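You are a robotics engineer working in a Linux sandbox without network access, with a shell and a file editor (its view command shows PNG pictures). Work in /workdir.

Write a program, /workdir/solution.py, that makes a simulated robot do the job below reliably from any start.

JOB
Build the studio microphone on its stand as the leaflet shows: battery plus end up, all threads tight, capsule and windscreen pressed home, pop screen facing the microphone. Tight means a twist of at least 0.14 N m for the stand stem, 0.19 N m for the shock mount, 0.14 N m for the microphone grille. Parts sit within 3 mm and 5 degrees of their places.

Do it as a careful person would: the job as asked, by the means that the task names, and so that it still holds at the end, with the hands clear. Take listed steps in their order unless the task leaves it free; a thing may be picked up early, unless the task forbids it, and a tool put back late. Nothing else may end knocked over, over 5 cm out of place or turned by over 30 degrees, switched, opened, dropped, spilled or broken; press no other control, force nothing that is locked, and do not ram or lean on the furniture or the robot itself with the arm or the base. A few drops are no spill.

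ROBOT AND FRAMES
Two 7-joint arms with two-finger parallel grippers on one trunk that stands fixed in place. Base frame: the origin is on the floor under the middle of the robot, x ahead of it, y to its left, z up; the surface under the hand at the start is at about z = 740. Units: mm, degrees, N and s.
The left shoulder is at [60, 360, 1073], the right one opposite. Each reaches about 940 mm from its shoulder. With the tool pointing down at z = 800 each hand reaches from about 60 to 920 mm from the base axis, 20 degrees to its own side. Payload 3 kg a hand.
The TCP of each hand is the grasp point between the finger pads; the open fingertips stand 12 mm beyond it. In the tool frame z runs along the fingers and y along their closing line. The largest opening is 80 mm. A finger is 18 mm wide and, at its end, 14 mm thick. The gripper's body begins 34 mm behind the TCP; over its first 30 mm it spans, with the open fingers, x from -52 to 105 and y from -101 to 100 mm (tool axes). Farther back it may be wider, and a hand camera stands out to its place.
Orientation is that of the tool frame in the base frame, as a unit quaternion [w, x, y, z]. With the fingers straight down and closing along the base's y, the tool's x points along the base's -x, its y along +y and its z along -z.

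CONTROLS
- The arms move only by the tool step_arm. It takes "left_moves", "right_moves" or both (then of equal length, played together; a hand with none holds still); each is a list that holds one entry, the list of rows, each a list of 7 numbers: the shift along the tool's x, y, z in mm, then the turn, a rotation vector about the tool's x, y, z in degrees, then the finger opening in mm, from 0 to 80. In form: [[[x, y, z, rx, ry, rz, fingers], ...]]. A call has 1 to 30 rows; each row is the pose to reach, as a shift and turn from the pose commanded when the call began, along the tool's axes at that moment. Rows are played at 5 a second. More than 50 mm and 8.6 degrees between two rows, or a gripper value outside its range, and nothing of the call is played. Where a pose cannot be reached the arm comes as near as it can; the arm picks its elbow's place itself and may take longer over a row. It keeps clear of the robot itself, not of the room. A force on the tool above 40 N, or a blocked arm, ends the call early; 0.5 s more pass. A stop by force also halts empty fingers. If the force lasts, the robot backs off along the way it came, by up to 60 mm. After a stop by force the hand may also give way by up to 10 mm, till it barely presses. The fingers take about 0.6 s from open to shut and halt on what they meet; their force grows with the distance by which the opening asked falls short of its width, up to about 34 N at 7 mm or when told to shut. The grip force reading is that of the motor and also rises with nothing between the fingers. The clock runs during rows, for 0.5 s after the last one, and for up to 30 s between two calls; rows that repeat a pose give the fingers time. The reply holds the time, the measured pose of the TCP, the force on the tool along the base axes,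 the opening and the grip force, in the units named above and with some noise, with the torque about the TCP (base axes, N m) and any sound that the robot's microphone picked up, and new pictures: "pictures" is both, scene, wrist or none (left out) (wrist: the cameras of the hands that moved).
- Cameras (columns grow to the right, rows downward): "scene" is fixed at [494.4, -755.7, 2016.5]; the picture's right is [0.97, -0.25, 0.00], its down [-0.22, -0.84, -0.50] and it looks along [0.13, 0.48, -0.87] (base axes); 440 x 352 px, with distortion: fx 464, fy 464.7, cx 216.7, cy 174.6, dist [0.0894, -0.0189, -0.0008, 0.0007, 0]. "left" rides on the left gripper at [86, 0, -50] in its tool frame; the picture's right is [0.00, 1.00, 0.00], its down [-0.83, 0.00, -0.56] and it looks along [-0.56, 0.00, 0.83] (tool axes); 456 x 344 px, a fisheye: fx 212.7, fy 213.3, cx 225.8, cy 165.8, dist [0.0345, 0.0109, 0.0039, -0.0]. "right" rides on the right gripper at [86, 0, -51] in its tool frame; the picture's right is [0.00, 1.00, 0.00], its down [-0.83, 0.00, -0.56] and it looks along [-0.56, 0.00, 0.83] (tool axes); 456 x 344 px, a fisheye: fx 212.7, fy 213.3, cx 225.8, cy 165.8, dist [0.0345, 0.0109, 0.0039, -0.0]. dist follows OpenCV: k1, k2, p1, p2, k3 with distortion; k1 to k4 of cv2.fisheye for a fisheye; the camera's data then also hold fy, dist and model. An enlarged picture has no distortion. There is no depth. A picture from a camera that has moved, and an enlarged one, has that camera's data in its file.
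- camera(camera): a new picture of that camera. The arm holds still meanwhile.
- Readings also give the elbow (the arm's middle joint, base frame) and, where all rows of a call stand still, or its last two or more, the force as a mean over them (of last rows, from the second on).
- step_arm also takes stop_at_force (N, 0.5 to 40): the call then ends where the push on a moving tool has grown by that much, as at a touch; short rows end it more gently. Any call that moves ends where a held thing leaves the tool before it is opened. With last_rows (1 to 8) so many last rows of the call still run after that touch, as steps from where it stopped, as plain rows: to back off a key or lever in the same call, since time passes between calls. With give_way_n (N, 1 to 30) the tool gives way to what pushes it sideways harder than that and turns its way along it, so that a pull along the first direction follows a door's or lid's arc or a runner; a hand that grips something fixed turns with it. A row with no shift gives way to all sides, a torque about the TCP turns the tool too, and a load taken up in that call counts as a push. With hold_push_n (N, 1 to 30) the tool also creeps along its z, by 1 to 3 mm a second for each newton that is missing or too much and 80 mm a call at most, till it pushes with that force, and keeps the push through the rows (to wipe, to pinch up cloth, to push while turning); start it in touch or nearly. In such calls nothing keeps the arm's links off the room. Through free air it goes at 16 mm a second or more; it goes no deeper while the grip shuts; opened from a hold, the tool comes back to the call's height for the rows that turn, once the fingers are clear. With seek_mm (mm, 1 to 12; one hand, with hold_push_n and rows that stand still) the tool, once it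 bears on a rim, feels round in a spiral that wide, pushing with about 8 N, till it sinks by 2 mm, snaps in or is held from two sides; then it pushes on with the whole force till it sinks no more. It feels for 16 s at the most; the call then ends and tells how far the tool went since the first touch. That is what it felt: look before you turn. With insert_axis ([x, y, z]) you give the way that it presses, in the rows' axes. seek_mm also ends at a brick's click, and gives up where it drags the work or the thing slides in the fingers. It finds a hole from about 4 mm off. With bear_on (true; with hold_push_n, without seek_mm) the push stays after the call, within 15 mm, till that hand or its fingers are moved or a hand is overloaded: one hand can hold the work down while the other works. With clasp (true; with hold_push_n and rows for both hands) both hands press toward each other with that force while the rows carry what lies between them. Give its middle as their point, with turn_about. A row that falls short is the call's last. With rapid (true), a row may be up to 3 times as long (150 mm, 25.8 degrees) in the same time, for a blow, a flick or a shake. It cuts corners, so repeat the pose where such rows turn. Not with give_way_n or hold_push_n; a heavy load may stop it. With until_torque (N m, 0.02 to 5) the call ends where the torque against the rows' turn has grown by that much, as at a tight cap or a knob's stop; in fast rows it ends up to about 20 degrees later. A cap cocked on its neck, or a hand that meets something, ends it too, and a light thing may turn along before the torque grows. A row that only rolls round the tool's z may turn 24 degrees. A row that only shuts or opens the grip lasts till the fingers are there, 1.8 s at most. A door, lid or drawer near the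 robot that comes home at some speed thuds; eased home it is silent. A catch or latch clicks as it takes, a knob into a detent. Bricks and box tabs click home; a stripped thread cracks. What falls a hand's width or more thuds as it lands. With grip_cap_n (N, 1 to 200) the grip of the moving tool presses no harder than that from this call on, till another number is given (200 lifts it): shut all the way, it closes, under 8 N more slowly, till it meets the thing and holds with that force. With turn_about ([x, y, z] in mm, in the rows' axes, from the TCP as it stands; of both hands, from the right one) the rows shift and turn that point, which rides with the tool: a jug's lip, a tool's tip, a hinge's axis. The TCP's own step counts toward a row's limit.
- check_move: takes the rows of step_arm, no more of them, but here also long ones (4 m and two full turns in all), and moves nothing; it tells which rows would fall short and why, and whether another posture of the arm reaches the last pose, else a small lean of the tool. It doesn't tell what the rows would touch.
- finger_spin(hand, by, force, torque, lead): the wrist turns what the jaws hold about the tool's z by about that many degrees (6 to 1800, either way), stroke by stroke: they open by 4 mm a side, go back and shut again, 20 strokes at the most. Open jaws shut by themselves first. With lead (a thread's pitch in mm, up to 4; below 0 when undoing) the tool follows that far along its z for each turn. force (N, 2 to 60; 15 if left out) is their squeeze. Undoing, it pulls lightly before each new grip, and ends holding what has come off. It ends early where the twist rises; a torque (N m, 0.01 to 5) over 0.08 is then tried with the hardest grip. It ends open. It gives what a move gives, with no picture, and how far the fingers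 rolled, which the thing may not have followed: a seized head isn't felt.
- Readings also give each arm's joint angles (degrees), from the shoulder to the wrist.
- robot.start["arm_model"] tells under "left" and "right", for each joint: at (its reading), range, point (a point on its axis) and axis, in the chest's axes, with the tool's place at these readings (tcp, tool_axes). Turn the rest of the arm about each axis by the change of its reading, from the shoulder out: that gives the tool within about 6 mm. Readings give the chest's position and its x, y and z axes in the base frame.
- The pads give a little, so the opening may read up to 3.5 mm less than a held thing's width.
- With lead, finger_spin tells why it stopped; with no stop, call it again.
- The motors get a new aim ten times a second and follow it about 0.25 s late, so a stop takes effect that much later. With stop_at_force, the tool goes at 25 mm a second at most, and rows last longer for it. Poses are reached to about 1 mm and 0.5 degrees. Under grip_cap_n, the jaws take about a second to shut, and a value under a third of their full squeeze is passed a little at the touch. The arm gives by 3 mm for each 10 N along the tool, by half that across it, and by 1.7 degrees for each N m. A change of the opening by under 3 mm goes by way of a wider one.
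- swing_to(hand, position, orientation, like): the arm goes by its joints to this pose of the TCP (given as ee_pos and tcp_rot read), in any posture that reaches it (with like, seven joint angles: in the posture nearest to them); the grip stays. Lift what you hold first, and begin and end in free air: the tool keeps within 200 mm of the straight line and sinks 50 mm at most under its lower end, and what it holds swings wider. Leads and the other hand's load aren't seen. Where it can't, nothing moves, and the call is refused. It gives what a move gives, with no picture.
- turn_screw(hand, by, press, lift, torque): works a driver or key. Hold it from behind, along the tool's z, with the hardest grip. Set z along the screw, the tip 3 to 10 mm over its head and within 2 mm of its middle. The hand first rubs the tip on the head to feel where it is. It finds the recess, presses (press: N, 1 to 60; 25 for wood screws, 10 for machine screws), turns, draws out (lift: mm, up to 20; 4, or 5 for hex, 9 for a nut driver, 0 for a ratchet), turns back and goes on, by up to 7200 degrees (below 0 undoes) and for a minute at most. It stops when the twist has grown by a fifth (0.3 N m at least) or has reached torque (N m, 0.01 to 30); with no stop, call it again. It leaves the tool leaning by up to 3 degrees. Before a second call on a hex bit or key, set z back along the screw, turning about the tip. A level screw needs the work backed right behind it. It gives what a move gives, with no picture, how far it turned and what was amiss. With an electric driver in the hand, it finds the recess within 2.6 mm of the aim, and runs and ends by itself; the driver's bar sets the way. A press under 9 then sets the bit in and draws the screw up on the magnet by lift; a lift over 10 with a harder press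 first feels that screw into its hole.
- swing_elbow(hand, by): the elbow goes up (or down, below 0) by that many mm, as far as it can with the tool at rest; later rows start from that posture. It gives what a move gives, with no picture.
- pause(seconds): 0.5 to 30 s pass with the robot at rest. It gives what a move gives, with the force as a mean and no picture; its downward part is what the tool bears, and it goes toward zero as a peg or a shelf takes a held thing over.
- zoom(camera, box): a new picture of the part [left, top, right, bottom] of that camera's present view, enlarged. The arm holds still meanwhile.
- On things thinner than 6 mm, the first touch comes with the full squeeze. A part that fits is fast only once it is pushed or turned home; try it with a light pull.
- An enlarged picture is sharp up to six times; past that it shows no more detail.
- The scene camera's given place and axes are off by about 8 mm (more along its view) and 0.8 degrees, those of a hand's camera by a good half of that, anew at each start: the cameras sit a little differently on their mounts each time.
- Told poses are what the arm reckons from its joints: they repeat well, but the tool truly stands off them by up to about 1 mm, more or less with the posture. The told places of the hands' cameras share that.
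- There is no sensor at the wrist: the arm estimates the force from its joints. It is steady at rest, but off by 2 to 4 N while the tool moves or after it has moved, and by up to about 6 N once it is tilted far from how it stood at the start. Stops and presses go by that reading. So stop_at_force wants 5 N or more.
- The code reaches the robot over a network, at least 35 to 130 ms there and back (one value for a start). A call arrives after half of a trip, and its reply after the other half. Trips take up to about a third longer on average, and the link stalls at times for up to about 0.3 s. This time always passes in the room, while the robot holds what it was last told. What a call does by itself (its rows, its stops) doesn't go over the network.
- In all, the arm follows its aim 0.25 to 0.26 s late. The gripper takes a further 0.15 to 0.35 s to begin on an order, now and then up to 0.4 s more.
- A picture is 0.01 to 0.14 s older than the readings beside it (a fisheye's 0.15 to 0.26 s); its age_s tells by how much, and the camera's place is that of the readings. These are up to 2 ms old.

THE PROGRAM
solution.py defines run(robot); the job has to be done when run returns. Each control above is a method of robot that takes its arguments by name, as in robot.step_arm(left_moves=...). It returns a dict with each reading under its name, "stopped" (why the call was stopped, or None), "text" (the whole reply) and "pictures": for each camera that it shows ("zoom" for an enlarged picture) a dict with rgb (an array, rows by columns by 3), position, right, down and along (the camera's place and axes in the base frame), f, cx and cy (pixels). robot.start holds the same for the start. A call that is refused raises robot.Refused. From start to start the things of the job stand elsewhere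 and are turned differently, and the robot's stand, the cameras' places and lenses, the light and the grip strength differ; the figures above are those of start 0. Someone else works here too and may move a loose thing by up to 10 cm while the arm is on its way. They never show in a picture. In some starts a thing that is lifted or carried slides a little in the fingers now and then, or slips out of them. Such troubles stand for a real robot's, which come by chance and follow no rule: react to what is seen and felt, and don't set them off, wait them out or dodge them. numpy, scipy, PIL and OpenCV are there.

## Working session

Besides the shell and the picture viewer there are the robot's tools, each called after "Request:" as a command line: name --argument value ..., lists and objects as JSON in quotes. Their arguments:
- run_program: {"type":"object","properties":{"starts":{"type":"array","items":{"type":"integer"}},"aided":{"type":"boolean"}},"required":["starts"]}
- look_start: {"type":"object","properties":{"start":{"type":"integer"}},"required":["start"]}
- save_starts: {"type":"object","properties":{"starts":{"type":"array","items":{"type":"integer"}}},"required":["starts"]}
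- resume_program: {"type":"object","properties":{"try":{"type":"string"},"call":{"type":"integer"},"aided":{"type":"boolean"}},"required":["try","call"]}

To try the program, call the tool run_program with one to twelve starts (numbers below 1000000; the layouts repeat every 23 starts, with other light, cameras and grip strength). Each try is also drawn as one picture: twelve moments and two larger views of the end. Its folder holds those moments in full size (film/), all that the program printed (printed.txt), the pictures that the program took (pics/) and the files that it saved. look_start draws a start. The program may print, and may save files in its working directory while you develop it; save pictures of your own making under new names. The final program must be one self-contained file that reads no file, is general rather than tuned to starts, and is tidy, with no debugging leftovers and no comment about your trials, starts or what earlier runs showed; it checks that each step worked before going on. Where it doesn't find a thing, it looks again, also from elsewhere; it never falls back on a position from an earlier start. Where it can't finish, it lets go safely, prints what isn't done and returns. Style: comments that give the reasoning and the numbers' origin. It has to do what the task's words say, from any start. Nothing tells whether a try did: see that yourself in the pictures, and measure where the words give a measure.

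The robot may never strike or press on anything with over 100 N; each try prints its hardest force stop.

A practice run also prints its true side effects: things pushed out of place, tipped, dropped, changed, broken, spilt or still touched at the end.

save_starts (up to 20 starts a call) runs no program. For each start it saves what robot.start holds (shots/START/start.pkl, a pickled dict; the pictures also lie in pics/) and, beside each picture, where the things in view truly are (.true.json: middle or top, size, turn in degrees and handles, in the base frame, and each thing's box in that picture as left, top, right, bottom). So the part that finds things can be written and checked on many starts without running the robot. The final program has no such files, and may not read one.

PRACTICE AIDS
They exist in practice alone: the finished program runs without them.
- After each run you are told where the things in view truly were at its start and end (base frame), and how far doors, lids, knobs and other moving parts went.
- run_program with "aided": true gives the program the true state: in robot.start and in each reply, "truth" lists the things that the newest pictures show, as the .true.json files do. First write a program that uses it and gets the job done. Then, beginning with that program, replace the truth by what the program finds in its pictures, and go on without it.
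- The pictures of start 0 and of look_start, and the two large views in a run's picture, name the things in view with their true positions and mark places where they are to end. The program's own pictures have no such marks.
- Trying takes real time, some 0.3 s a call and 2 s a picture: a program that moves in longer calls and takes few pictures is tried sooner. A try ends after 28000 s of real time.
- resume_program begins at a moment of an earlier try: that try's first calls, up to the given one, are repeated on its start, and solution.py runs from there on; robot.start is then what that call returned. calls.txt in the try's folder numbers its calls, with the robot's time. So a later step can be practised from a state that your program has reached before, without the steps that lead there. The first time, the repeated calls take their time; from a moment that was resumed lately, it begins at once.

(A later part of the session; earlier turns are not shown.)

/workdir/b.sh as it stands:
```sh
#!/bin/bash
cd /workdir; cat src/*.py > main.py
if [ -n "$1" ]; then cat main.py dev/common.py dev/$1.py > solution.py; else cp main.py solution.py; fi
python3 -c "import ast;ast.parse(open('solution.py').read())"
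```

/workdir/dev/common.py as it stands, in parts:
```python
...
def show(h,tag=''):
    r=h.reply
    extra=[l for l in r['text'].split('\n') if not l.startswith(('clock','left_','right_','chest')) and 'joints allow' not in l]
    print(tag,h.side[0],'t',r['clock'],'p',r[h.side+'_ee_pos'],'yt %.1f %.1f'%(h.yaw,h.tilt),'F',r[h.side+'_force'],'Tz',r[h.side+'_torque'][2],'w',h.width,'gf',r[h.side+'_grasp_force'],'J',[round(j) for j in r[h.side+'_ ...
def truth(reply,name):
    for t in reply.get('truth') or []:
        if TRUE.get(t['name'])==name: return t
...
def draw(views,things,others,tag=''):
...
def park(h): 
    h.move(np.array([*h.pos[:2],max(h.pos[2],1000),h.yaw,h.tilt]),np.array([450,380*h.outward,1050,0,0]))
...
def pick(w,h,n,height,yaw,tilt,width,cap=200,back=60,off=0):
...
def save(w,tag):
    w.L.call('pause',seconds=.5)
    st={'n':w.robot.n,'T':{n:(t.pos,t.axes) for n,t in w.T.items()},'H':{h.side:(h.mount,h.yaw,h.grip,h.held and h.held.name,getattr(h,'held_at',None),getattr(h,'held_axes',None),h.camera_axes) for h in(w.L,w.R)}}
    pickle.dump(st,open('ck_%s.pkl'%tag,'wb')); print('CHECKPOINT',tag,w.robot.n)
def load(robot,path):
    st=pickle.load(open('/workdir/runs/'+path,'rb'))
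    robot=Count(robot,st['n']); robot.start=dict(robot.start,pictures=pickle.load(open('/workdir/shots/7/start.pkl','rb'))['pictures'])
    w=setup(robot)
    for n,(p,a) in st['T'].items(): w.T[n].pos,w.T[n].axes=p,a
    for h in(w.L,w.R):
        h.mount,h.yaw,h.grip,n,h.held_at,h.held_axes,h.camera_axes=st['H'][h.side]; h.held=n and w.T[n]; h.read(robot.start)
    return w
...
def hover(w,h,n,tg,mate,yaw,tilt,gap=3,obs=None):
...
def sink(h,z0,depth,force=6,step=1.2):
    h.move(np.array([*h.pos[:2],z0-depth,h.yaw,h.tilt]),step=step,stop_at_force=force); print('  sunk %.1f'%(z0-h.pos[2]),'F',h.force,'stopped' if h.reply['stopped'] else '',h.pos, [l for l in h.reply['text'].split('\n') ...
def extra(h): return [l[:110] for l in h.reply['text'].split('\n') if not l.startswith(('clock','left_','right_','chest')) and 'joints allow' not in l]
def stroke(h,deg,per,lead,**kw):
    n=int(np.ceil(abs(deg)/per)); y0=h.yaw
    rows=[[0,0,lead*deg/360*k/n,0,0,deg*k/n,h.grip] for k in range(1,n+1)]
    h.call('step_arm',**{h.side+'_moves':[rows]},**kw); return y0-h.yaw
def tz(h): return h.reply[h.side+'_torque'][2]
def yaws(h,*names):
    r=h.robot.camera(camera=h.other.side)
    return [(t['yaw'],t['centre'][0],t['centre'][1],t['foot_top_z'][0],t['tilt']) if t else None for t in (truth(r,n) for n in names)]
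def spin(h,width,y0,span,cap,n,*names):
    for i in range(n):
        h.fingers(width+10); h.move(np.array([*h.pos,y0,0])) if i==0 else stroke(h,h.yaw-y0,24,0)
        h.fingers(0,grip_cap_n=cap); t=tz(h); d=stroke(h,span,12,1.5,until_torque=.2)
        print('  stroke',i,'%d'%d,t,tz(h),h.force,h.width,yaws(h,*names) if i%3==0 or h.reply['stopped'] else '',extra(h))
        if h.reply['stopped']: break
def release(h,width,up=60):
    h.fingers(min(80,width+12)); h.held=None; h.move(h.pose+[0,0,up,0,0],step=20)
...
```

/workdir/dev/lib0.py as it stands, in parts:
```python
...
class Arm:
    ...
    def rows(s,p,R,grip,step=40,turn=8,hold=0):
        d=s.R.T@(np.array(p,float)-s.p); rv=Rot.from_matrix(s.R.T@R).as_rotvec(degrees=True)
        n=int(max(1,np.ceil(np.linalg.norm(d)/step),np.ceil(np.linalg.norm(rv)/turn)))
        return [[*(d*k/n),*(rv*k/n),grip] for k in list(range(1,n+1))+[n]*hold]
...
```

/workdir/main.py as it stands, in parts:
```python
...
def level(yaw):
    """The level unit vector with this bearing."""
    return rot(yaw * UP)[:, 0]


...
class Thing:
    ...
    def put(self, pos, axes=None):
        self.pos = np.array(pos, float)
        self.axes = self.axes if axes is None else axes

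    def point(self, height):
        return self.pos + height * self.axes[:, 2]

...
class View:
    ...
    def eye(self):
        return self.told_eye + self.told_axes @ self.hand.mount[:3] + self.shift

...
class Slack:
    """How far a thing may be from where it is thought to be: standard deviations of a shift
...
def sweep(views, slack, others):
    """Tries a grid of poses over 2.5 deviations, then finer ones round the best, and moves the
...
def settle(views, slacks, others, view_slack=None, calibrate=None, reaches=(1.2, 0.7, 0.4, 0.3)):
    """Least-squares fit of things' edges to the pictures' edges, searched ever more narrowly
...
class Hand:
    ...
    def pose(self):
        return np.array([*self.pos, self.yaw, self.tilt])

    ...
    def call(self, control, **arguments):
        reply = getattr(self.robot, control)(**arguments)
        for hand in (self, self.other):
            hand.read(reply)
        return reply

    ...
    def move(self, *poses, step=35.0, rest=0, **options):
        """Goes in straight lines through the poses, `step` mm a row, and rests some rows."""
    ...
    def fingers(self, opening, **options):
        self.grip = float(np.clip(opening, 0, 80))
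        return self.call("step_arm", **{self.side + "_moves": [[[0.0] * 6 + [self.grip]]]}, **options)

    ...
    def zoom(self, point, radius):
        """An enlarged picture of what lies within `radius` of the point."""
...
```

Request:
resume_program --try "017_start7" --call 161 --aided true

```text
start 7: the program ran to its end; ended at 505 s after 81 calls; force stops 0; side effects: none; picture: runs/020_start7/film.png
truly, at the start (base frame, mm): microphone body middle [711.0, -72.0, 797.0], turned -142.0 degrees; name cube middle [749.0, 411.0, 755.0], turned 29.0 degrees; green battery middle [582.0, -15.0, 765.0], turned 17.0 degrees; orange channel ring middle [565.0, 379.0, 744.0], turned 20.0 degrees; square post middle [744.0, -215.0, 819.0], turned -83.0 degrees; pop screen middle [722.0, -276.0, 824.0], turned -83.0 degrees; stand stem middle [569.0, 144.0, 765.0], turned -116.0 degrees; shock mount middle [593.0, 79.0, 765.0], turned -177.0 degrees; microphone capsule middle [875.0, -3.0, 756.0], turned 52.0 degrees; microphone grille middle [725.0, 269.0, 765.0], turned -131.0 degrees; red windscreen middle [596.0, 264.0, 767.0], turned -70.0 degrees; microphone parts stand middle [706.0, -214.0, 764.0], turned -83.0 degrees; clear tube middle [780.0, -425.0, 815.0], turned -90.0 degrees; brass collar middle [680.0, -465.0, 749.0], turned -90.0 degrees; microphone stand base middle [740.0, 75.0, 760.0], turned -90.0 degrees; striped drum middle [785.0, -515.0, 799.0], turned -90.0 degrees
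truly, at the end (base frame, mm): microphone body middle [739.0, 100.0, 875.0], turned -111.0 degrees; name cube middle [739.0, 100.0, 865.0], turned 0.0 degrees; green battery middle [740.0, 101.0, 898.0], turned 55.0 degrees; orange channel ring middle [739.0, 100.0, 920.0], turned 60.0 degrees; square post middle [744.0, -215.0, 819.0], turned -83.0 degrees; pop screen middle [722.0, -276.0, 824.0], turned -83.0 degrees; stand stem middle [739.0, 100.0, 786.0], turned -78.0 degrees; shock mount middle [739.0, 100.0, 825.0], turned -142.0 degrees; microphone capsule middle [875.0, -3.0, 756.0], turned 52.0 degrees; microphone grille middle [725.0, 269.0, 765.0], turned -131.0 degrees; red windscreen middle [596.0, 264.0, 767.0], turned -70.0 degrees; brass collar middle [680.0, -465.0, 749.0], turned -90.0 degrees; clear tube middle [780.0, -425.0, 815.0], turned -90.0 degrees; top bush middle [680.0, -565.0, 748.0], turned -90.0 degrees; microphone parts stand middle [706.0, -214.0, 764.0], turned -83.0 degrees; striped drum middle [785.0, -515.0, 799.0], turned -90.0 degrees
-0.2 F [-0.6, 0.3, 0.0] Tz 0.0 w 12.8 gf 39.6 J [28, 34, 9, 106, -8, 41, 21] 
hover l t 423.6 p [739.0, 99.8, 985.0] yt 20.2 -0.4 F [-0.2, 0.6, 0.6] Tz 0.07 w 12.8 gf 38.9 J [20, 37, 1, 77, -1, 66, 42] 
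 1 held [ 0.17 -0.02 -0.12  0.23 -0.63] target [-0.27  0.28  0.17] off [-0.07  0.77  2.78] [0.97 0.89] [ 0. -0. -0.]
  exact 0 [ 0.23 -0.23  0.38  0.    0.  ]
  sunk 34.9 F [-0.8  1.5 -0.8]  [739.2  99.1 947.3] []
[(55.0, 740.0, 101.0, 873.0, 0)]
ring seen [565.05 378.61 740.04] [ 0.05 -0.39  0.04] [0.83]
at l t 439.1 p [565.6, 378.5, 753.4] yt -20.1 -0.0 F [-0.7, 0.3, -0.1] Tz -0.15 w 49.9 gf 0.0 J [-1, 30, -1, 133, 1, 16, -23] 
shut l t 441.6 p [565.6, 378.4, 753.5] yt -20.1 -0.0 F [-1.2, -0.5, -1.0] Tz -0.16 w 33.0 gf 10.8 J [-1, 30, -1, 133, 1, 16, -23] 
lifted l t 443.2 p [565.4, 378.5, 813.4] yt -20.1 -0.0 F [0.2, 1.2, -0.6] Tz -0.08 w 33.0 gf 10.9 J [0, 21, -2, 136, 1, 24, -23] 
hover l t 449.1 p [739.5, 100.2, 949.5] yt 19.7 0.1 F [-2.3, 0.6, 1.1] Tz -0.01 w 33.0 gf 10.8 J [18, 39, 4, 80, -2, 61, 42] 
 1 held [-0.28  0.19 -0.42  0.   -0.07] target [-0.04 -0.27 -0.34] off [-0.26  0.58  3.16] [0.92 0.86] [ 0. -0.  0.]
  exact 2 [-0.36  0.28  0.06  0.    0.08]
  sunk 17.8 F [-0.9  0.2  1.2] stopped [740.1  99.6 928.5] []
[(60.0, 739.0, 100.0, 915.0, 0)]
CHECKPOINT ring_done 216
capsule seen [876.21  -1.27 740.11] [1.21 1.73 0.11] [0.81]
at r t 471.6 p [857.0, -9.9, 808.0] yt 20.0 22.0 F [0.4, -2.1, 0.0] Tz 0.07 w 38.7 gf 0.0 J [23, 84, 4, 27, -7, 47, 6]  right hand out of reach, approached as far as the arm can: row 1 (row 1: the arm is stretched; short by 24.0 mm and 0.0 degrees)
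shut r t 472.8 p [856.8, -9.6, 808.1] yt 19.9 22.0 F [-1.6, -2.2, -0.3] Tz 0.12 w 0.0 gf 30.1 J [23, 84, 4, 27, -7, 48, 6] 
lifted r t 474.5 p [857.1, -9.8, 867.6] yt 19.9 22.0 F [-1.8, -1.5, 0.3] Tz 0.21 w 0.0 gf 30.1 J [23, 71, 2, 42, -5, 46, 6] 
hover r t 479.5 p [721.5, 87.5, 1003.2] yt 30.0 21.7 F [-1.8, -2.3, -1.8] Tz 0.08 w 0.0 gf 30.3 J [32, 39, 4, 79, -6, 41, 7] 
 1 held [-0.3  -0.   -0.23  0.01  0.41] target [0.09 0.45 0.04] off [-0.98 -1.03  2.25] [0.29 0.56] [ 0. -0.  0.]
  exact 0 [-0.08 -0.23 -0.55  0.    0.  ]
  sunk 11.9 F [-2.5 -2.4  1.5]  [722.5  88.3 989. ] []
CHECKPOINT capsule_on 229
  12.6 [-1.8 -0.7  0.7] []
  14.6 [-1.  -0.9 -0.7] []
  15.6 [-2.4 -1.4 -0.6] []
  17.8 [-1.9 -2.1  0.4] []
  18.6 [-3.2 -1.5  0.9] []
  20.4 [-1.3 -0.3  0.5] []
  22.4 [ 0.3 -0.3  0.3] []
  23.5 [-1.  -1.1 -1.3] []
[(52.0, 875.0, -3.0, 740.0, 0)]
CHECKPOINT capsule_done 242
```

```bash
cd /workdir && grep -v -E '^(at|lifted|hover) ' $(ls -d runs/* | tail -1)/printed.txt | head -n 32 | cut -c1-200; grep -E 'stopped|ound|short' $(ls -d runs/* | tail -1)/log.txt | cut -c1-250
```

```text
name cube seen [748.84 410.35 739.52] [-0.16 -0.65 -0.48] [0.99]
shut l t 388.9 p [749.0, 410.7, 769.5] yt 29.4 0.1 F [0.8, 1.3, 0.2] Tz -0.07 w 49.6 gf 38.9 J [0, 49, -5, 91, 6, 40, 22] 
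 1 held [ 0.24  0.23 -0.09 -0.09  0.  ] target [ 0.26 -0.58  0.13] off [-0.41  0.24  3.41] [0.98 0.83] [-0.  0. -0.]
  exact 2 [-0.01 -0.76  0.01  0.    0.  ]
  sunk 59.9 F [-0.7 -0.2  2.3]  [739.8  99.5 902.8] []
[(0.0, 740.0, 100.0, 873.0, 0)]
[(0.0, 739.0, 100.0, 850.0, 0)]
battery seen [581.72 -15.13 739.9 ] [-0.28 -0.13 -0.1 ] [0.89]
shut l t 417.0 p [581.9, -15.6, 789.2] yt -19.7 -0.2 F [-1.6, 1.6, 1.7] Tz 0.0 w 12.8 gf 38.8 J [28, 40, 8, 105, -9, 36, 22] 
 1 held [ 0.17 -0.02 -0.12  0.23 -0.63] target [-0.27  0.28  0.17] off [-0.07  0.77  2.78] [0.97 0.89] [ 0. -0. -0.]
  exact 0 [ 0.23 -0.23  0.38  0.    0.  ]
  sunk 34.9 F [-0.8  1.5 -0.8]  [739.2  99.1 947.3] []
[(55.0, 740.0, 101.0, 873.0, 0)]
ring seen [565.05 378.61 740.04] [ 0.05 -0.39  0.04] [0.83]
shut l t 441.6 p [565.6, 378.4, 753.5] yt -20.1 -0.0 F [-1.2, -0.5, -1.0] Tz -0.16 w 33.0 gf 10.8 J [-1, 30, -1, 133, 1, 16, -23] 
 1 held [-0.28  0.19 -0.42  0.   -0.07] target [-0.04 -0.27 -0.34] off [-0.26  0.58  3.16] [0.92 0.86] [ 0. -0.  0.]
  exact 2 [-0.36  0.28  0.06  0.    0.08]
  sunk 17.8 F [-0.9  0.2  1.2] stopped [740.1  99.6 928.5] []
[(60.0, 739.0, 100.0, 915.0, 0)]
CHECKPOINT ring_done 216
capsule seen [876.21  -1.27 740.11] [1.21 1.73 0.11] [0.81]
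shut r t 472.8 p [856.8, -9.6, 808.1] yt 19.9 22.0 F [-1.6, -2.2, -0.3] Tz 0.12 w 0.0 gf 30.1 J [23, 84, 4, 27, -7, 48, 6] 
 1 held [-0.3  -0.   -0.23  0.01  0.41] target [0.09 0.45 0.04] off [-0.98 -1.03  2.25] [0.29 0.56] [ 0. -0.  0.]
  exact 0 [-0.08 -0.23 -0.55  0.    0.  ]
  sunk 11.9 F [-2.5 -2.4  1.5]  [722.5  88.3 989. ] []
CHECKPOINT capsule_on 229
  12.6 [-1.8 -0.7  0.7] []
  14.6 [-1.  -0.9 -0.7] []
  15.6 [-2.4 -1.4 -0.6] []
  17.8 [-1.9 -2.1  0.4] []
  18.6 [-3.2 -1.5  0.9] []
  20.4 [-1.3 -0.3  0.5] []
211 step_arm l 456.7 [740.1, 99.6, 928.5] F [-0.9, 0.2, 1.2] w 33.0 [18, 40, 3, 80, -2, 59, 42] e1260 stopped in row 14 (left hand): the force on the tool changed by as much as was asked; the commanded pose now lies on the row's line, as far along as
219 step_arm r 470.7 [857.2, -9.8, 809.7] F [-1.7, -0.8, -1.7] w 38.7 [22, 85, 6, 25, -9, 49, 6] e1019 right hand out of reach, approached as far as the arm can: row 2 (row 2: the arm is stretched; short by 13.0 mm and 0.0 degrees)
220 step_arm r 471.6 [857.0, -9.9, 808.0] F [0.4, -2.1, 0.0] w 38.7 [23, 84, 4, 27, -7, 47, 6] e1024 right hand out of reach, approached as far as the arm can: row 1 (row 1: the arm is stretched; short by 24.0 mm and 0.0 degrees)
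```

```bash
cd /workdir && python3 - <<'EOF'
import json,numpy as np
T=json.load(open('tmp/truth.json'))
print(type(T),list(T)[:3] if isinstance(T,dict) else len(T))
k=list(T)[0]; v=T[k]; print(type(v)); print(list(v.items())[:1] if isinstance(v,dict) else v[:1])
EOF
```

```text
<class 'dict'> ['0', '1', '2']
<class 'dict'>
[('microphone body', {'name': 'microphone body', 'centre': [726.0, -404.0, 797.0], 'size': [30.0, 30.0, 115.0], 'yaw': 158.0, 'tilt': 0, 'foot_top_z': [740.0, 855.0], 'box': [241, 199, 264, 258]})]
```

```bash
cd /workdir && python3 - <<'EOF'
import json,numpy as np
T=json.load(open('tmp/truth.json'))
N={'stand stem':'stem','shock mount':'mount','microphone body':'body','name cube':'cube','green battery':'batt','orange channel ring':'ring','microphone capsule':'caps','microphone grille':'grille','red windscreen':'wind','square post':'post','pop screen':'pop'}
def d(p): return np.hypot(p[0]-60,p[1]-360),np.hypot(p[0]-60,p[1]+360)
for s in range(23):
    t=dict(T[str(s)]); 
    same=''
    if str(s+23) in T:
        u=T[str(s+23)]; same='maxdiff %.0f'%max(np.abs(np.subtract(t[k]['centre'],u[k]['centre'])).max() for k in N if k in t and k in u)
        t={**u,**t}
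    b=t.get('microphone stand base'); 
    st=np.add(b['centre'][:2],[0,25]) if b else [0,0]
    print(s,'stud',st,'%d %d'%d(st),same,' '.join('%s:%d(%d,%d)'%(N[k],min(d(t[k]['centre'])),*t[k]['centre'][:2]) for k in N if k in t and min(d(t[k]['centre']))>800),'missing',[N[k] for k in N if k not in t])
EOF
```

```text
0 stud [ 740. -100.] 820 728 maxdiff 1 cube:820(825,64) post:814(874,-335) missing []
1 stud [740.  50.] 747 794 maxdiff 0 body:856(867,72) cube:820(880,370) missing []
2 stud [740.  50.] 747 794 maxdiff 0 batt:815(833,-99) missing []
3 stud [790. 100.] 774 862 maxdiff 1 caps:805(821,-96) grille:881(911,131) post:812(863,-236) missing []
4 stud [740. 100.] 728 820 maxdiff 1 body:856(853,-37) missing []
5 stud [740.   0.] 769 769 maxdiff 0 wind:809(845,163) missing []
6 stud [740.   0.] 769 769 maxdiff 1 batt:822(838,-94) missing []
7 stud [740. 100.] 728 820 maxdiff 1 caps:889(875,-3) missing []
8 stud [740.   0.] 769 769 maxdiff 1 caps:848(841,-29) missing []
9 stud [740.  50.] 747 794 maxdiff 0 batt:845(902,-280) missing []
10 stud [740. 100.] 728 820 maxdiff 1 batt:820(868,-217) missing []
11 stud [790.  50.] 793 837 maxdiff 1 body:890(919,-126) grille:882(897,80) missing []
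12 stud [790.  50.] 793 837 maxdiff 0 body:863(882,-97) missing []
13 stud [790.  50.] 793 837 maxdiff 0 cube:814(868,255) missing []
14 stud [790.  50.] 793 837 maxdiff 1 body:903(902,-33) cube:846(898,238) missing []
15 stud [740. 200.] 698 880 maxdiff 1 post:852(850,-39) pop:808(826,-100) missing []
16 stud [740.  50.] 747 794 maxdiff 0 stem:818(840,113) missing []
17 stud [740.  50.] 747 794  wind:890(887,-31) missing []
18 stud [740.   0.] 769 769  body:827(839,-80) missing []
19 stud [740.  50.] 747 794  cube:825(885,393) ring:827(869,186) missing []
20 stud [740. 100.] 728 820   missing []
21 stud [740. 100.] 728 820  batt:811(859,-219) missing []
22 stud [740.   0.] 769 769  body:863(903,-174) missing []
```

```bash
cd /workdir
cat > dev/e12.py <<'EOF'
def run(robot):
    w=load(robot,'020_start7/ck_ring_done.pkl'); L,R,T=w.L,w.R,w.T
    top=np.array([0,0,115])
    pick(w,R,'capsule',24,203,-42,23,off=5,back=40)
    R.move(np.array([*R.pos[:2],1010,R.yaw,R.tilt]))
    z0=hover(w,R,'capsule',T['body'],top,210,-42)
    sink(R,z0,12); save(w,'capsule_on')
    for i in range(8):
        R.move(R.pose-[0,0,1.5,0,0],step=1,rest=2); print('  %.1f'%(z0-R.pos[2]),R.force,extra(R),yaws(R,'capsule'))
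        if R.force[2]>28: break
    R.held=None; R.fingers(36); R.move(R.pose+[-20,-12,25,0,0]); R.move(R.pose+[0,0,50,0,0]); print(yaws(R,'capsule')); T['capsule'].put([739,100,924.5],np.eye(3)); park(R)
    save(w,'capsule_done')
EOF
./b.sh e12
```

```text
(no output)
```

Request:
resume_program --try "020_start7" --call 216 --aided true

```text
start 7: the program ran to its end; ended at 516 s after 38 calls; force stops 0; side effects: none; picture: runs/021_start7/film.png
truly, at the start (base frame, mm): microphone body middle [711.0, -72.0, 797.0], turned -142.0 degrees; name cube middle [749.0, 411.0, 755.0], turned 29.0 degrees; green battery middle [582.0, -15.0, 765.0], turned 17.0 degrees; orange channel ring middle [565.0, 379.0, 744.0], turned 20.0 degrees; square post middle [744.0, -215.0, 819.0], turned -83.0 degrees; pop screen middle [722.0, -276.0, 824.0], turned -83.0 degrees; stand stem middle [569.0, 144.0, 765.0], turned -116.0 degrees; shock mount middle [593.0, 79.0, 765.0], turned -177.0 degrees; microphone capsule middle [875.0, -3.0, 756.0], turned 52.0 degrees; microphone grille middle [725.0, 269.0, 765.0], turned -131.0 degrees; red windscreen middle [596.0, 264.0, 767.0], turned -70.0 degrees; microphone parts stand middle [706.0, -214.0, 764.0], turned -83.0 degrees; clear tube middle [780.0, -425.0, 815.0], turned -90.0 degrees; brass collar middle [680.0, -465.0, 749.0], turned -90.0 degrees; microphone stand base middle [740.0, 75.0, 760.0], turned -90.0 degrees; striped drum middle [785.0, -515.0, 799.0], turned -90.0 degrees
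truly, at the end (base frame, mm): microphone body middle [739.0, 100.0, 875.0], turned -111.0 degrees; name cube middle [739.0, 100.0, 865.0], turned 1.0 degrees; green battery middle [582.0, -15.0, 765.0], turned 17.0 degrees; orange channel ring middle [565.0, 379.0, 744.0], turned 20.0 degrees; square post middle [744.0, -215.0, 819.0], turned -83.0 degrees; pop screen middle [722.0, -276.0, 824.0], turned -83.0 degrees; stand stem middle [739.0, 100.0, 786.0], turned -78.0 degrees; shock mount middle [739.0, 100.0, 825.0], turned -142.0 degrees; microphone capsule middle [739.0, 100.0, 941.0], turned 61.0 degrees; microphone grille middle [725.0, 269.0, 765.0], turned -131.0 degrees; red windscreen middle [596.0, 264.0, 767.0], turned -70.0 degrees; brass collar middle [680.0, -465.0, 749.0], turned -90.0 degrees; clear tube middle [780.0, -425.0, 815.0], turned -90.0 degrees; top bush middle [680.0, -565.0, 748.0], turned -90.0 degrees; microphone parts stand middle [706.0, -214.0, 764.0], turned -83.0 degrees; striped drum middle [785.0, -515.0, 799.0], turned -90.0 degrees
capsule seen [875.53  -1.38 739.84] [ 0.53  1.62 -0.16] [1.]
at r t 473.6 p [871.0, -2.9, 764.1] yt 202.6 -42.1 F [-2.2, -3.3, 0.0] Tz 0.21 w 38.7 gf 0.0 J [13, 90, 25, 35, -46, 18, -160] 
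shut r t 474.9 p [870.9, -2.9, 764.0] yt 202.6 -42.1 F [-2.0, -2.6, 0.0] Tz 0.22 w 21.8 gf 38.9 J [13, 90, 25, 35, -46, 18, -160] 
lifted r t 476.5 p [871.3, -3.4, 823.8] yt 202.6 -42.1 F [-1.8, -3.1, -4.6] Tz 0.2 w 21.8 gf 39.1 J [10, 77, 24, 50, -48, 17, -154] 
hover r t 481.6 p [734.1, 97.8, 960.0] yt 210.4 -42.1 F [-1.4, -2.2, -1.2] Tz 0.11 w 21.8 gf 39.1 J [13, 46, 23, 86, -56, 14, -137] 
 1 held [-0.5  -1.27 -0.43  0.07 -0.1 ] target [-0.01 -0.25  0.01] off [-0.69  2.12  2.93] [0.96 0.52] [ 0. -0.  0.]
  exact 2 [ 0.51  0.02 -0.47  0.    0.  ]
  sunk 8.7 F [ 0.1 -0.9  3.2]  [735.   96.4 948.4] []
CHECKPOINT capsule_on 232
  8.7 [-1.9 -0.5  4.2] [] [(60.0, 738.0, 99.0, 924.0, 0)]
  8.8 [-1.5 -1.7  7.3] [] [(60.0, 738.0, 99.0, 924.0, 1)]
  8.8 [-2.2 -1.6  8.6] [] [(60.0, 738.0, 99.0, 924.0, 1)]
  8.9 [-2.9 -2.4 11.4] [] [(60.0, 738.0, 100.0, 924.0, 1)]
  8.9 [-2.7 -2.3 12.8] [] [(60.0, 738.0, 100.0, 924.0, 1)]
  9.0 [-1.5 -3.1 15.5] [] [(61.0, 738.0, 100.0, 924.0, 1)]
  9.0 [-1.7 -3.2 16.7] [] [(61.0, 738.0, 100.0, 924.0, 0)]
  9.3 [-0.2 -2.4 19.9] [] [(61.0, 738.0, 100.0, 924.0, 1)]
[(61.0, 739.0, 100.0, 925.0, 0)]
CHECKPOINT capsule_done 254
```

```bash
cd /workdir && cut -c1-220 $(ls -d runs/* | tail -1)/log.txt | head -n 20
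```

```text
217 step_arm r 469.0 [846.4, -15.0, 897.3] F [-2.6, -2.4, -1.5] w 38.7 [6, 60, 23, 70, -51, 14, -148] e1163
218 step_arm r 470.7 [845.2, -15.7, 793.6] F [-3.2, -1.3, -3.2] w 38.7 [10, 73, 17, 60, -53, 9, -145] e1089
219 zoom 4.95 times; it has an f, cx and cy of its own
220 step_arm r 472.5 [870.8, -3.0, 763.7] F [-2.6, -2.2, -1.1] w 38.7 [13, 90, 26, 35, -45, 18, -161] e999
221 step_arm r 473.6 [871.0, -2.9, 764.1] F [-2.2, -3.3, 0.0] w 38.7 [13, 90, 25, 35, -46, 18, -160] e999
222 step_arm r 474.9 [870.9, -2.9, 764.0] F [-2.0, -2.6, 0.0] w 21.8 [13, 90, 25, 35, -46, 18, -160] e999
223 step_arm r 476.5 [871.3, -3.4, 823.8] F [-1.8, -3.1, -4.6] w 21.8 [10, 77, 24, 50, -48, 17, -154] e1069
224 step_arm r 478.5 [871.8, -3.7, 1009.6] F [-3.2, -1.7, -3.7] w 21.8 [5, 58, 31, 60, -44, 28, -157] e1182
225 step_arm r 480.4 [735.0, 96.3, 986.0] F [-1.5, -3.1, -1.9] w 21.8 [11, 43, 26, 86, -53, 16, -139] e1251
226 step_arm r 481.6 [734.1, 97.8, 960.0] F [-1.4, -2.2, -1.2] w 21.8 [13, 46, 23, 86, -56, 14, -137] e1240
227 zoom 2.94 times; it has an f, cx and cy of its own
228 step_arm r 483.4 [735.4, 95.6, 959.6] F [-2.7, -2.0, -1.2] w 21.8 [13, 46, 23, 86, -56, 14, -137] e1240
229 step_arm r 484.9 [734.1, 95.7, 960.5] F [-3.4, -1.6, -1.7] w 21.8 [13, 45, 23, 86, -56, 14, -137] e1242
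230 step_arm r 486.1 [735.3, 95.7, 959.6] F [-0.6, -3.0, -1.9] w 21.8 [13, 46, 23, 86, -56, 14, -137] e1239
231 step_arm r 489.4 [735.0, 96.4, 948.4] F [0.1, -0.9, 3.2] w 21.8 [14, 46, 21, 86, -57, 12, -135] e1234 heard: snap
232 pause l 490.5 [448.7, 378.6, 1085.2] F [0.2, 1.0, 0.8] w 45.8 [4, -29, -7, 145, -3, 64, 0] e1389
233 step_arm r 492.0 [735.3, 96.5, 948.4] F [-1.9, -0.5, 4.2] w 21.8 [14, 46, 22, 85, -57, 12, -135] e1235
234 camera taken
235 step_arm r 493.6 [735.1, 96.7, 948.3] F [-1.5, -1.7, 7.3] w 21.8 [14, 46, 21, 85, -57, 12, -135] e1235
236 camera taken
```

```bash
cd /workdir
cat > dev/e13.py <<'EOF'
def run(robot):
    w=load(robot,'021_start7/ck_capsule_done.pkl'); L,R,T=w.L,w.R,w.T
    L.move(np.array([739,100,1030,0,0]),rest=2)
    def raw(rows):
        L.call('step_arm',left_moves=[[[*map(float,r),0,0,0,L.grip] for r in rows]]); return L.pos.copy()
    def seq(tag,rows,n=6):
        p0=L.pos.copy(); out=[]
        for i in range(n):
            p=raw(rows); d=(p-p0)@L.axes-(i+1)*np.array(rows[-1]); out.append('(%.1f %.1f %.1f)'%tuple(d))
        print(tag,*out)
    seq('still',[[0,0,0]]*2,3)
    seq('x.3',[[.3,0,0]]*2,8)
    seq('hop0',[[0,0,-3],[0,0,0],[0,0,0]])
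    seq('hop.5',[[.5,0,-3],[.5,0,0],[.5,0,0]])
    seq('hop-.5y',[[0,-.5,-3],[0,-.5,0],[0,-.5,0]])
    seq('hop10',[[0,0,-10],[0,0,0],[0,0,0]],4)
    seq('hop10.5',[[.5,0,-10],[.5,0,0],[.5,0,0]])
    seq('down4',[[0,0,1],[0,0,2],[0,0,3],[0,0,4]],5)
    seq('up4',[[0,0,-4]],5)
    seq('down4f',[[0,0,4]],5)
    seq('rest8',[[0,0,0]]*8,2)
EOF
./b.sh e13
```

```text
(no output)
```

Request:
resume_program --try "021_start7" --call 254 --aided true

```text
start 7: the program ran to its end; ended at 586 s after 57 calls; force stops 0; side effects: none; picture: runs/022_start7/film.png
truly, at the start (base frame, mm): microphone body middle [711.0, -72.0, 797.0], turned -142.0 degrees; name cube middle [749.0, 411.0, 755.0], turned 29.0 degrees; green battery middle [582.0, -15.0, 765.0], turned 17.0 degrees; orange channel ring middle [565.0, 379.0, 744.0], turned 20.0 degrees; square post middle [744.0, -215.0, 819.0], turned -83.0 degrees; pop screen middle [722.0, -276.0, 824.0], turned -83.0 degrees; stand stem middle [569.0, 144.0, 765.0], turned -116.0 degrees; shock mount middle [593.0, 79.0, 765.0], turned -177.0 degrees; microphone capsule middle [875.0, -3.0, 756.0], turned 52.0 degrees; microphone grille middle [725.0, 269.0, 765.0], turned -131.0 degrees; red windscreen middle [596.0, 264.0, 767.0], turned -70.0 degrees; microphone parts stand middle [706.0, -214.0, 764.0], turned -83.0 degrees; clear tube middle [780.0, -425.0, 815.0], turned -90.0 degrees; brass collar middle [680.0, -465.0, 749.0], turned -90.0 degrees; microphone stand base middle [740.0, 75.0, 760.0], turned -90.0 degrees; striped drum middle [785.0, -515.0, 799.0], turned -90.0 degrees
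truly, at the end (base frame, mm): microphone body middle [739.0, 100.0, 875.0], turned -111.0 degrees; name cube middle [739.0, 100.0, 865.0], turned 1.0 degrees; green battery middle [582.0, -15.0, 765.0], turned 17.0 degrees; orange channel ring middle [565.0, 379.0, 744.0], turned 20.0 degrees; square post middle [744.0, -215.0, 819.0], turned -83.0 degrees; pop screen middle [722.0, -276.0, 824.0], turned -83.0 degrees; stand stem middle [739.0, 100.0, 786.0], turned -78.0 degrees; shock mount middle [739.0, 100.0, 825.0], turned -142.0 degrees; microphone capsule middle [739.0, 100.0, 941.0], turned 61.0 degrees; microphone grille middle [725.0, 269.0, 765.0], turned -131.0 degrees; red windscreen middle [596.0, 264.0, 767.0], turned -70.0 degrees; microphone stand base middle [738.0, 75.0, 760.0], turned -92.0 degrees; brass collar middle [680.0, -465.0, 749.0], turned -90.0 degrees; microphone leaflet middle [1085.0, 166.0, 873.0], turned -89.0 degrees; microphone parts stand middle [706.0, -214.0, 764.0], turned -83.0 degrees; clear tube middle [780.0, -425.0, 815.0], turned -90.0 degrees
still (0.1 0.2 -0.2) (0.1 0.2 -0.1) (0.1 0.2 -0.1)
x.3 (-0.3 0.0 0.0) (-0.6 0.0 0.0) (-0.1 -0.1 0.0) (-0.4 -0.1 0.0) (-0.7 -0.1 0.0) (0.1 -0.2 0.0) (-0.3 -0.2 0.0) (-0.6 -0.2 0.0)
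hop0 (0.0 0.1 -0.3) (0.3 0.3 -0.9) (0.3 0.4 -0.4) (0.0 0.2 -0.0) (-0.1 0.3 -0.2) (0.0 0.2 -0.7)
hop.5 (0.4 -0.2 0.2) (0.8 -0.3 0.1) (0.3 -0.1 -0.1) (-0.1 -0.1 0.1) (0.4 -0.3 -0.2) (-0.0 -0.2 0.0)
hop-.5y (0.2 -0.5 0.1) (0.3 0.1 -0.2) (0.1 0.4 0.1) (0.5 -0.6 0.0) (0.6 -0.1 0.2) (0.8 -0.4 -0.2)
hop10 (-0.4 -0.1 0.6) (-0.6 0.3 0.6) (-0.5 0.2 0.1) (-0.5 0.2 0.2)
hop10.5 (-0.2 -0.0 0.0) (-0.4 -0.1 0.1) (0.2 -0.5 0.1) (-0.1 -0.5 0.2) (0.3 0.2 0.3) (-0.1 0.3 -0.4)
down4 (0.3 0.1 1.2) (0.4 0.2 0.8) (0.3 0.1 0.8) (-0.0 0.1 0.3) (0.1 0.3 0.5)
up4 (0.0 -0.2 -0.2) (-0.2 -0.3 -0.1) (0.2 0.1 0.2) (-0.2 -0.2 0.1) (-0.2 -0.1 -0.2)
down4f (0.2 0.1 0.5) (0.3 0.1 0.8) (-0.1 -0.1 0.5) (-0.0 0.0 0.2) (0.1 0.0 0.7)
rest8 (-0.2 0.0 -0.3) (-0.2 0.0 -0.3)
```

```bash
cd /workdir
cat >> dev/common.py <<'EOF'
def exact(h,pose):
    h.move(pose+[0,0,2,0,0],pose,step=3.5,rest=1); print('  exact',(h.pose-pose).round(2))
EOF
cat > dev/e14.py <<'EOF'
def run(robot):
    w=load(robot,'021_start7/ck_capsule_done.pkl'); L,R,T=w.L,w.R,w.T
    top=np.array([0,0,115]); T['ring'].put([565,379,740]); T['battery'].put([582,-15,740])
    pick(w,L,'ring',13.5,-20,0,34,cap=12)
    L.move(np.array([*L.pos[:2],1010,L.yaw,L.tilt]))
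    z0=hover(w,L,'ring',T['capsule'],np.array([0,0,32]),20,0)
    sink(L,z0,29,step=2); release(L,34); T['ring'].put([739,100,915],np.eye(3))
    pick(w,L,'grille',40,0,0,42)
    L.move(np.array([*L.pos[:2],1030,L.yaw,L.tilt]))
    z0=hover(w,L,'grille',T['capsule'],np.array([0,0,32]),0,0)
    sink(L,z0,40,force=10,step=2); print(yaws(L,'grille','ring')); z=L.pos[2]; release(L,42,70); print(yaws(L,'grille')); T['grille'].put([739,100,z-40],np.eye(3))
    g=np.array([739,100,897,75,90.]); pre=g-[*level(75)*80,0,0]
    R.grip=50; R.move(np.array([*(pre[:2]-level(75)*60),1020,75,45]),pre+[0,0,40,0,0],pre,rest=2); show(R,'pre')
    b=T['body']; O=list(T.values()); v=R.zoom(b.point(80),60); s=Slack(b,(2,2,.5)); sweep([v],s,O); print(settle([v],[s],O),b.pos); draw([v],[b,T['grille'],T['ring']],O)
    R.move(np.array([*(b.point(80)-3*level(75)),75,90]),step=12,rest=1); R.fingers(0,grip_cap_n=200); show(R,'holds')
    L.move(L.pose-[0,0,68,0,0],step=12,stop_at_force=10); show(L)
    save(w,'grille_on')
    spin(L,42,30,120,15,14,'grille','body')
    save(w,'grille_seated')
    L.fingers(54); L.move(np.array([*L.pos,0,0])); L.fingers(0,grip_cap_n=200)
    for i in range(12):
        d=stroke(L,2,1,0); t=tz(L); e=extra(L); L.call('pause',seconds=1)
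        print(i,'%.1f'%L.yaw,t,tz(L),tz(R),yaws(L,'grille','body','name cube'),e)
        if tz(L)>.55: break
    release(L,42,70); R.fingers(50); R.move(pre,pre+[0,0,60,0,0],np.array([*(pre[:2]-level(75)*60),1020,75,45])); park(R); save(w,'grille_done')
EOF
./b.sh e14
```

```text
(no output)
```

Request:
resume_program --try "021_start7" --call 254 --aided true

```text
start 7: the program crashed; ended at 565 s after 30 calls; force stops 0; side effects: none; picture: runs/023_start7/film.png
truly, at the start (base frame, mm): microphone body middle [711.0, -72.0, 797.0], turned -142.0 degrees; name cube middle [749.0, 411.0, 755.0], turned 29.0 degrees; green battery middle [582.0, -15.0, 765.0], turned 17.0 degrees; orange channel ring middle [565.0, 379.0, 744.0], turned 20.0 degrees; square post middle [744.0, -215.0, 819.0], turned -83.0 degrees; pop screen middle [722.0, -276.0, 824.0], turned -83.0 degrees; stand stem middle [569.0, 144.0, 765.0], turned -116.0 degrees; shock mount middle [593.0, 79.0, 765.0], turned -177.0 degrees; microphone capsule middle [875.0, -3.0, 756.0], turned 52.0 degrees; microphone grille middle [725.0, 269.0, 765.0], turned -131.0 degrees; red windscreen middle [596.0, 264.0, 767.0], turned -70.0 degrees; microphone parts stand middle [706.0, -214.0, 764.0], turned -83.0 degrees; clear tube middle [780.0, -425.0, 815.0], turned -90.0 degrees; brass collar middle [680.0, -465.0, 749.0], turned -90.0 degrees; microphone stand base middle [740.0, 75.0, 760.0], turned -90.0 degrees; striped drum middle [785.0, -515.0, 799.0], turned -90.0 degrees
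truly, at the end (base frame, mm): microphone body middle [739.0, 100.0, 875.0], turned -111.0 degrees; name cube middle [739.0, 100.0, 865.0], turned 1.0 degrees; green battery middle [582.0, -15.0, 765.0], turned 17.0 degrees; orange channel ring middle [739.0, 100.0, 920.0], turned 64.0 degrees; square post middle [744.0, -215.0, 819.0], turned -83.0 degrees; pop screen middle [722.0, -276.0, 824.0], turned -83.0 degrees; stand stem middle [739.0, 100.0, 786.0], turned -78.0 degrees; shock mount middle [739.0, 100.0, 825.0], turned -142.0 degrees; microphone capsule middle [739.0, 100.0, 941.0], turned 61.0 degrees; microphone grille middle [739.0, 100.0, 953.0], turned -131.0 degrees; red windscreen middle [596.0, 264.0, 767.0], turned -70.0 degrees; microphone stand base middle [738.0, 75.0, 760.0], turned -92.0 degrees; brass collar middle [680.0, -465.0, 749.0], turned -90.0 degrees; microphone leaflet middle [1085.0, 166.0, 873.0], turned -89.0 degrees; clear tube middle [780.0, -425.0, 815.0], turned -90.0 degrees; top bush middle [680.0, -565.0, 748.0], turned -90.0 degrees
ring seen [564.99 378.89 740.24] [-0.01 -0.11  0.24] [0.82]
at l t 522.3 p [565.1, 379.0, 753.7] yt -19.7 -0.1 F [-0.6, 0.9, 0.5] Tz -0.03 w 49.9 gf 0.0 J [4, 30, -5, 133, 8, 17, -28] 
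shut l t 524.5 p [565.1, 379.0, 753.7] yt -19.7 -0.1 F [-0.6, 1.3, -0.1] Tz 0.02 w 33.0 gf 11.0 J [4, 30, -5, 133, 8, 17, -28] 
lifted l t 526.2 p [564.2, 378.4, 813.3] yt -19.7 -0.1 F [-1.3, 1.1, -0.3] Tz -0.04 w 33.0 gf 10.9 J [6, 21, -7, 136, 6, 24, -26] 
hover l t 532.6 p [739.2, 99.7, 973.4] yt 20.3 -0.2 F [-1.9, 1.7, -0.2] Tz 0.07 w 32.6 gf 12.9 J [23, 38, -2, 78, 1, 65, 41] 
 1 held [ 0.2   0.19 -0.36 -0.09  0.06] target [ 0.12 -0.31 -0.24] off [0.14 0.14 3.32] [0.88 0.94] [-0. -0.  0.]
  exact [-0.16  0.44 -0.18  0.   -0.08]
  sunk 28.0 F [-1.5  0.7  1.1]  [739.4  99.6 942.1] []
grille seen [725.55 268.6  739.93] [ 0.55 -0.4  -0.07] [0.98]
at l t 546.8 p [725.7, 268.7, 780.2] yt 0.3 0.0 F [-0.2, 0.8, -0.6] Tz 0.03 w 57.6 gf 0.1 J [10, 45, -3, 97, 3, 38, 6] 
shut l t 548.6 p [725.7, 268.7, 780.1] yt 0.3 0.0 F [-0.8, 1.4, -0.3] Tz 0.06 w 41.0 gf 39.1 J [10, 45, -3, 97, 3, 38, 6] 
lifted l t 550.2 p [725.0, 268.4, 839.6] yt 0.3 -0.1 F [0.0, 0.3, -0.2] Tz -0.08 w 41.0 gf 39.0 J [11, 38, -3, 99, 3, 43, 6] 
hover l t 555.2 p [739.6, 99.0, 999.2] yt -0.1 -0.1 F [-0.8, 1.0, 0.0] Tz 0.0 w 40.6 gf 38.3 J [21, 36, 0, 76, 0, 67, 21] 
 1 held [-0.05  0.12 -0.75 -0.04 -0.26] target [0.25 0.05 0.05] off [ 0.12 -0.66  1.96] [0.94 0.91] [-0. -0.  0.]
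  exact [-0.28  0.14  0.56  0.    0.  ]
  sunk 28.8 F [-0.6 -0.7  2.5] stopped [739.8  99.9 968.4] []
[(-131.0, 740.0, 100.0, 928.0, 0), (64.0, 740.0, 101.0, 915.0, 0)]
[(-131.0, 739.0, 100.0, 928.0, 0)]
Traceback (most recent call last):
  File "solution.py", line 724, in run
    R.grip=50; R.move(np.array([*(pre[:2]-level(75)*60),1020,75,45]),pre+[0,0,40,0,0],pre,rest=2); show(R,'pre')
                                  ~~~~~~~^~~~~~~~~~~~~
ValueError: operands could not be broadcast together with shapes (2,) (3,)
```

```bash
cd /workdir && grep -v -E '^(at|lifted|hover) ' $(ls -d runs/* | tail -1)/printed.txt | head -n 24 | cut -c1-240; grep -E 'stopped|heard|short' $(ls -d runs/* | tail -1)/log.txt | cut -c1-250
```

```text
ring seen [564.99 378.89 740.24] [-0.01 -0.11  0.24] [0.82]
shut l t 524.5 p [565.1, 379.0, 753.7] yt -19.7 -0.1 F [-0.6, 1.3, -0.1] Tz 0.02 w 33.0 gf 11.0 J [4, 30, -5, 133, 8, 17, -28] 
 1 held [ 0.2   0.19 -0.36 -0.09  0.06] target [ 0.12 -0.31 -0.24] off [0.14 0.14 3.32] [0.88 0.94] [-0. -0.  0.]
  exact [-0.16  0.44 -0.18  0.   -0.08]
  sunk 28.0 F [-1.5  0.7  1.1]  [739.4  99.6 942.1] []
grille seen [725.55 268.6  739.93] [ 0.55 -0.4  -0.07] [0.98]
shut l t 548.6 p [725.7, 268.7, 780.1] yt 0.3 0.0 F [-0.8, 1.4, -0.3] Tz 0.06 w 41.0 gf 39.1 J [10, 45, -3, 97, 3, 38, 6] 
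 1 held [-0.05  0.12 -0.75 -0.04 -0.26] target [0.25 0.05 0.05] off [ 0.12 -0.66  1.96] [0.94 0.91] [-0. -0.  0.]
  exact [-0.28  0.14  0.56  0.    0.  ]
  sunk 28.8 F [-0.6 -0.7  2.5] stopped [739.8  99.9 968.4] []
[(-131.0, 740.0, 100.0, 928.0, 0), (64.0, 740.0, 101.0, 915.0, 0)]
[(-131.0, 739.0, 100.0, 928.0, 0)]
Traceback (most recent call last):
  File "solution.py", line 724, in run
    R.grip=50; R.move(np.array([*(pre[:2]-level(75)*60),1020,75,45]),pre+[0,0,40,0,0],pre,rest=2); show(R,'pre')
                                  ~~~~~~~^~~~~~~~~~~~~
ValueError: operands could not be broadcast together with shapes (2,) (3,) 
280 step_arm l 561.6 [739.8, 99.9, 968.4] F [-0.6, -0.7, 2.5] w 40.6 [21, 38, 0, 78, 0, 64, 21] e1272 stopped in row 21 (left hand): the force on the tool changed by as much as was asked; the commanded pose now lies on the row's line, as far along as
```

```bash
cd /workdir && sed -i 's/level(75)\*60/level(75)[:2]*60/g' dev/e14.py && ./b.sh e14
```

```text
(no output)
```

Request:
resume_program --try "021_start7" --call 254 --aided true

```text
start 7: the program ran to its end; ended at 706 s after 126 calls; force stops 0; side effects: none; picture: runs/024_start7/film.png
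truly, at the start (base frame, mm): microphone body middle [711.0, -72.0, 797.0], turned -142.0 degrees; name cube middle [749.0, 411.0, 755.0], turned 29.0 degrees; green battery middle [582.0, -15.0, 765.0], turned 17.0 degrees; orange channel ring middle [565.0, 379.0, 744.0], turned 20.0 degrees; square post middle [744.0, -215.0, 819.0], turned -83.0 degrees; pop screen middle [722.0, -276.0, 824.0], turned -83.0 degrees; stand stem middle [569.0, 144.0, 765.0], turned -116.0 degrees; shock mount middle [593.0, 79.0, 765.0], turned -177.0 degrees; microphone capsule middle [875.0, -3.0, 756.0], turned 52.0 degrees; microphone grille middle [725.0, 269.0, 765.0], turned -131.0 degrees; red windscreen middle [596.0, 264.0, 767.0], turned -70.0 degrees; microphone parts stand middle [706.0, -214.0, 764.0], turned -83.0 degrees; clear tube middle [780.0, -425.0, 815.0], turned -90.0 degrees; brass collar middle [680.0, -465.0, 749.0], turned -90.0 degrees; microphone stand base middle [740.0, 75.0, 760.0], turned -90.0 degrees; striped drum middle [785.0, -515.0, 799.0], turned -90.0 degrees
truly, at the end (base frame, mm): microphone body middle [739.0, 101.0, 875.0], turned -124.0 degrees; name cube middle [739.0, 100.0, 865.0], turned 1.0 degrees; green battery middle [582.0, -15.0, 765.0], turned 17.0 degrees; orange channel ring middle [739.0, 101.0, 920.0], turned 46.0 degrees; square post middle [744.0, -215.0, 819.0], turned -83.0 degrees; pop screen middle [722.0, -276.0, 824.0], turned -83.0 degrees; stand stem middle [739.0, 100.0, 786.0], turned -78.0 degrees; shock mount middle [739.0, 100.0, 825.0], turned -142.0 degrees; microphone capsule middle [739.0, 101.0, 941.0], turned 47.0 degrees; microphone grille middle [739.0, 101.0, 950.0], turned -145.0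 degrees; red windscreen middle [596.0, 264.0, 767.0], turned -70.0 degrees; microphone stand base middle [738.0, 75.0, 760.0], turned -92.0 degrees; brass collar middle [680.0, -465.0, 749.0], turned -90.0 degrees; microphone leaflet middle [1085.0, 166.0, 873.0], turned -89.0 degrees; clear tube middle [780.0, -425.0, 815.0], turned -90.0 degrees; top bush middle [680.0, -565.0, 748.0], turned -90.0 degrees
CHECKPOINT grille_on 290
  stroke 0 120 0.01 -0.07 [-1.8 -1.6  0.4] 41.3 [(109.0, 739.0, 101.0, 927.0, 1), (-111.0, 739.0, 101.0, 817.0, 1)] []
  stroke 1 120 -0.05 0.06 [-2.  -0.7 -0.3] 41.0  []
  stroke 2 120 -0.04 0.09 [-2.   0.  -0.7] 41.6  []
  stroke 3 120 0.01 0.16 [-2.8 -0.8  1.5] 41.3 [(108.0, 739.0, 101.0, 926.0, 0), (-112.0, 739.0, 100.0, 817.0, 0)] []
  stroke 4 120 -0.06 -0.04 [-2.1 -0.8  1.5] 41.0  []
  stroke 5 120 0.07 -0.01 [-3.1 -0.2  1.6] 41.6  []
  stroke 6 120 0.02 -0.04 [-3.5 -1.4 -0.2] 41.3 [(107.0, 739.0, 101.0, 925.0, 1), (-112.0, 739.0, 101.0, 817.0, 1)] []
  stroke 7 120 -0.16 -0.01 [-3.7  0.5  0.3] 41.0  []
  stroke 8 119 -0.05 0.12 [-1.   1.5 -0.1] 41.0  []
  stroke 9 20 -0.03 -0.04 [-1.7  1.1 -1. ] 41.0 [(-135.0, 739.0, 100.0, 925.0, 0), (-115.0, 739.0, 100.0, 817.0, 0)] ['stopped in row 3 (left hand): the torque grew by the amount asked; the commanded pose is now the measured one']
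CHECKPOINT grille_seated 335
0 -1.0 0.37 0.37 -0.25 [(-137.0, 739.0, 100.0, 925.0, 0), (-116.0, 739.0, 100.0, 817.0, 0), (1.0, 739.0, 100.0, 850.0, 0)] []
1 -3.3 0.39 0.3 -0.32 [(-138.0, 739.0, 100.0, 925.0, 0), (-117.0, 739.0, 100.0, 817.0, 0), (1.0, 739.0, 100.0, 850.0, 0)] []
2 -5.2 0.35 0.33 -0.28 [(-138.0, 739.0, 100.0, 925.0, 0), (-117.0, 739.0, 100.0, 817.0, 0), (1.0, 739.0, 100.0, 850.0, 0)] []
3 -7.5 0.12 0.06 -0.09 [(-138.0, 739.0, 100.0, 925.0, 0), (-117.0, 739.0, 100.0, 817.0, 0), (1.0, 739.0, 100.0, 850.0, 0)] []
4 -9.8 -0.02 -0.02 0.0 [(-138.0, 739.0, 100.0, 925.0, 0), (-117.0, 739.0, 100.0, 817.0, 0), (1.0, 739.0, 100.0, 850.0, 0)] []
5 -11.4 0.11 0.11 -0.09 [(-138.0, 739.0, 100.0, 925.0, 0), (-117.0, 739.0, 100.0, 817.0, 0), (1.0, 739.0, 100.0, 850.0, 0)] []
6 -13.2 0.4 0.46 -0.19 [(-138.0, 739.0, 100.0, 925.0, 0), (-118.0, 739.0, 100.0, 817.0, 0), (1.0, 739.0, 100.0, 850.0, 0)] []
7 -15.1 0.57 0.44 -0.18 [(-138.0, 739.0, 100.0, 925.0, 0), (-118.0, 739.0, 100.0, 817.0, 0), (1.0, 739.0, 100.0, 850.0, 0)] []
8 -16.9 0.57 0.54 -0.38 [(-139.0, 739.0, 100.0, 925.0, 0), (-118.0, 739.0, 100.0, 817.0, 0), (1.0, 739.0, 100.0, 850.0, 0)] []
9 -19.2 0.42 0.4 -0.29 [(-141.0, 739.0, 100.0, 925.0, 0), (-121.0, 739.0, 100.0, 817.0, 0), (1.0, 739.0, 100.0, 850.0, 0)] []
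10 -21.1 0.46 0.42 -0.19 [(-143.0, 739.0, 101.0, 925.0, 0), (-122.0, 739.0, 101.0, 817.0, 0), (1.0, 739.0, 100.0, 850.0, 0)] []
11 -23.4 0.32 0.19 -0.09 [(-145.0, 739.0, 101.0, 925.0, 0), (-125.0, 739.0, 101.0, 817.0, 0), (1.0, 739.0, 100.0, 850.0, 0)] []
CHECKPOINT grille_done 380
```

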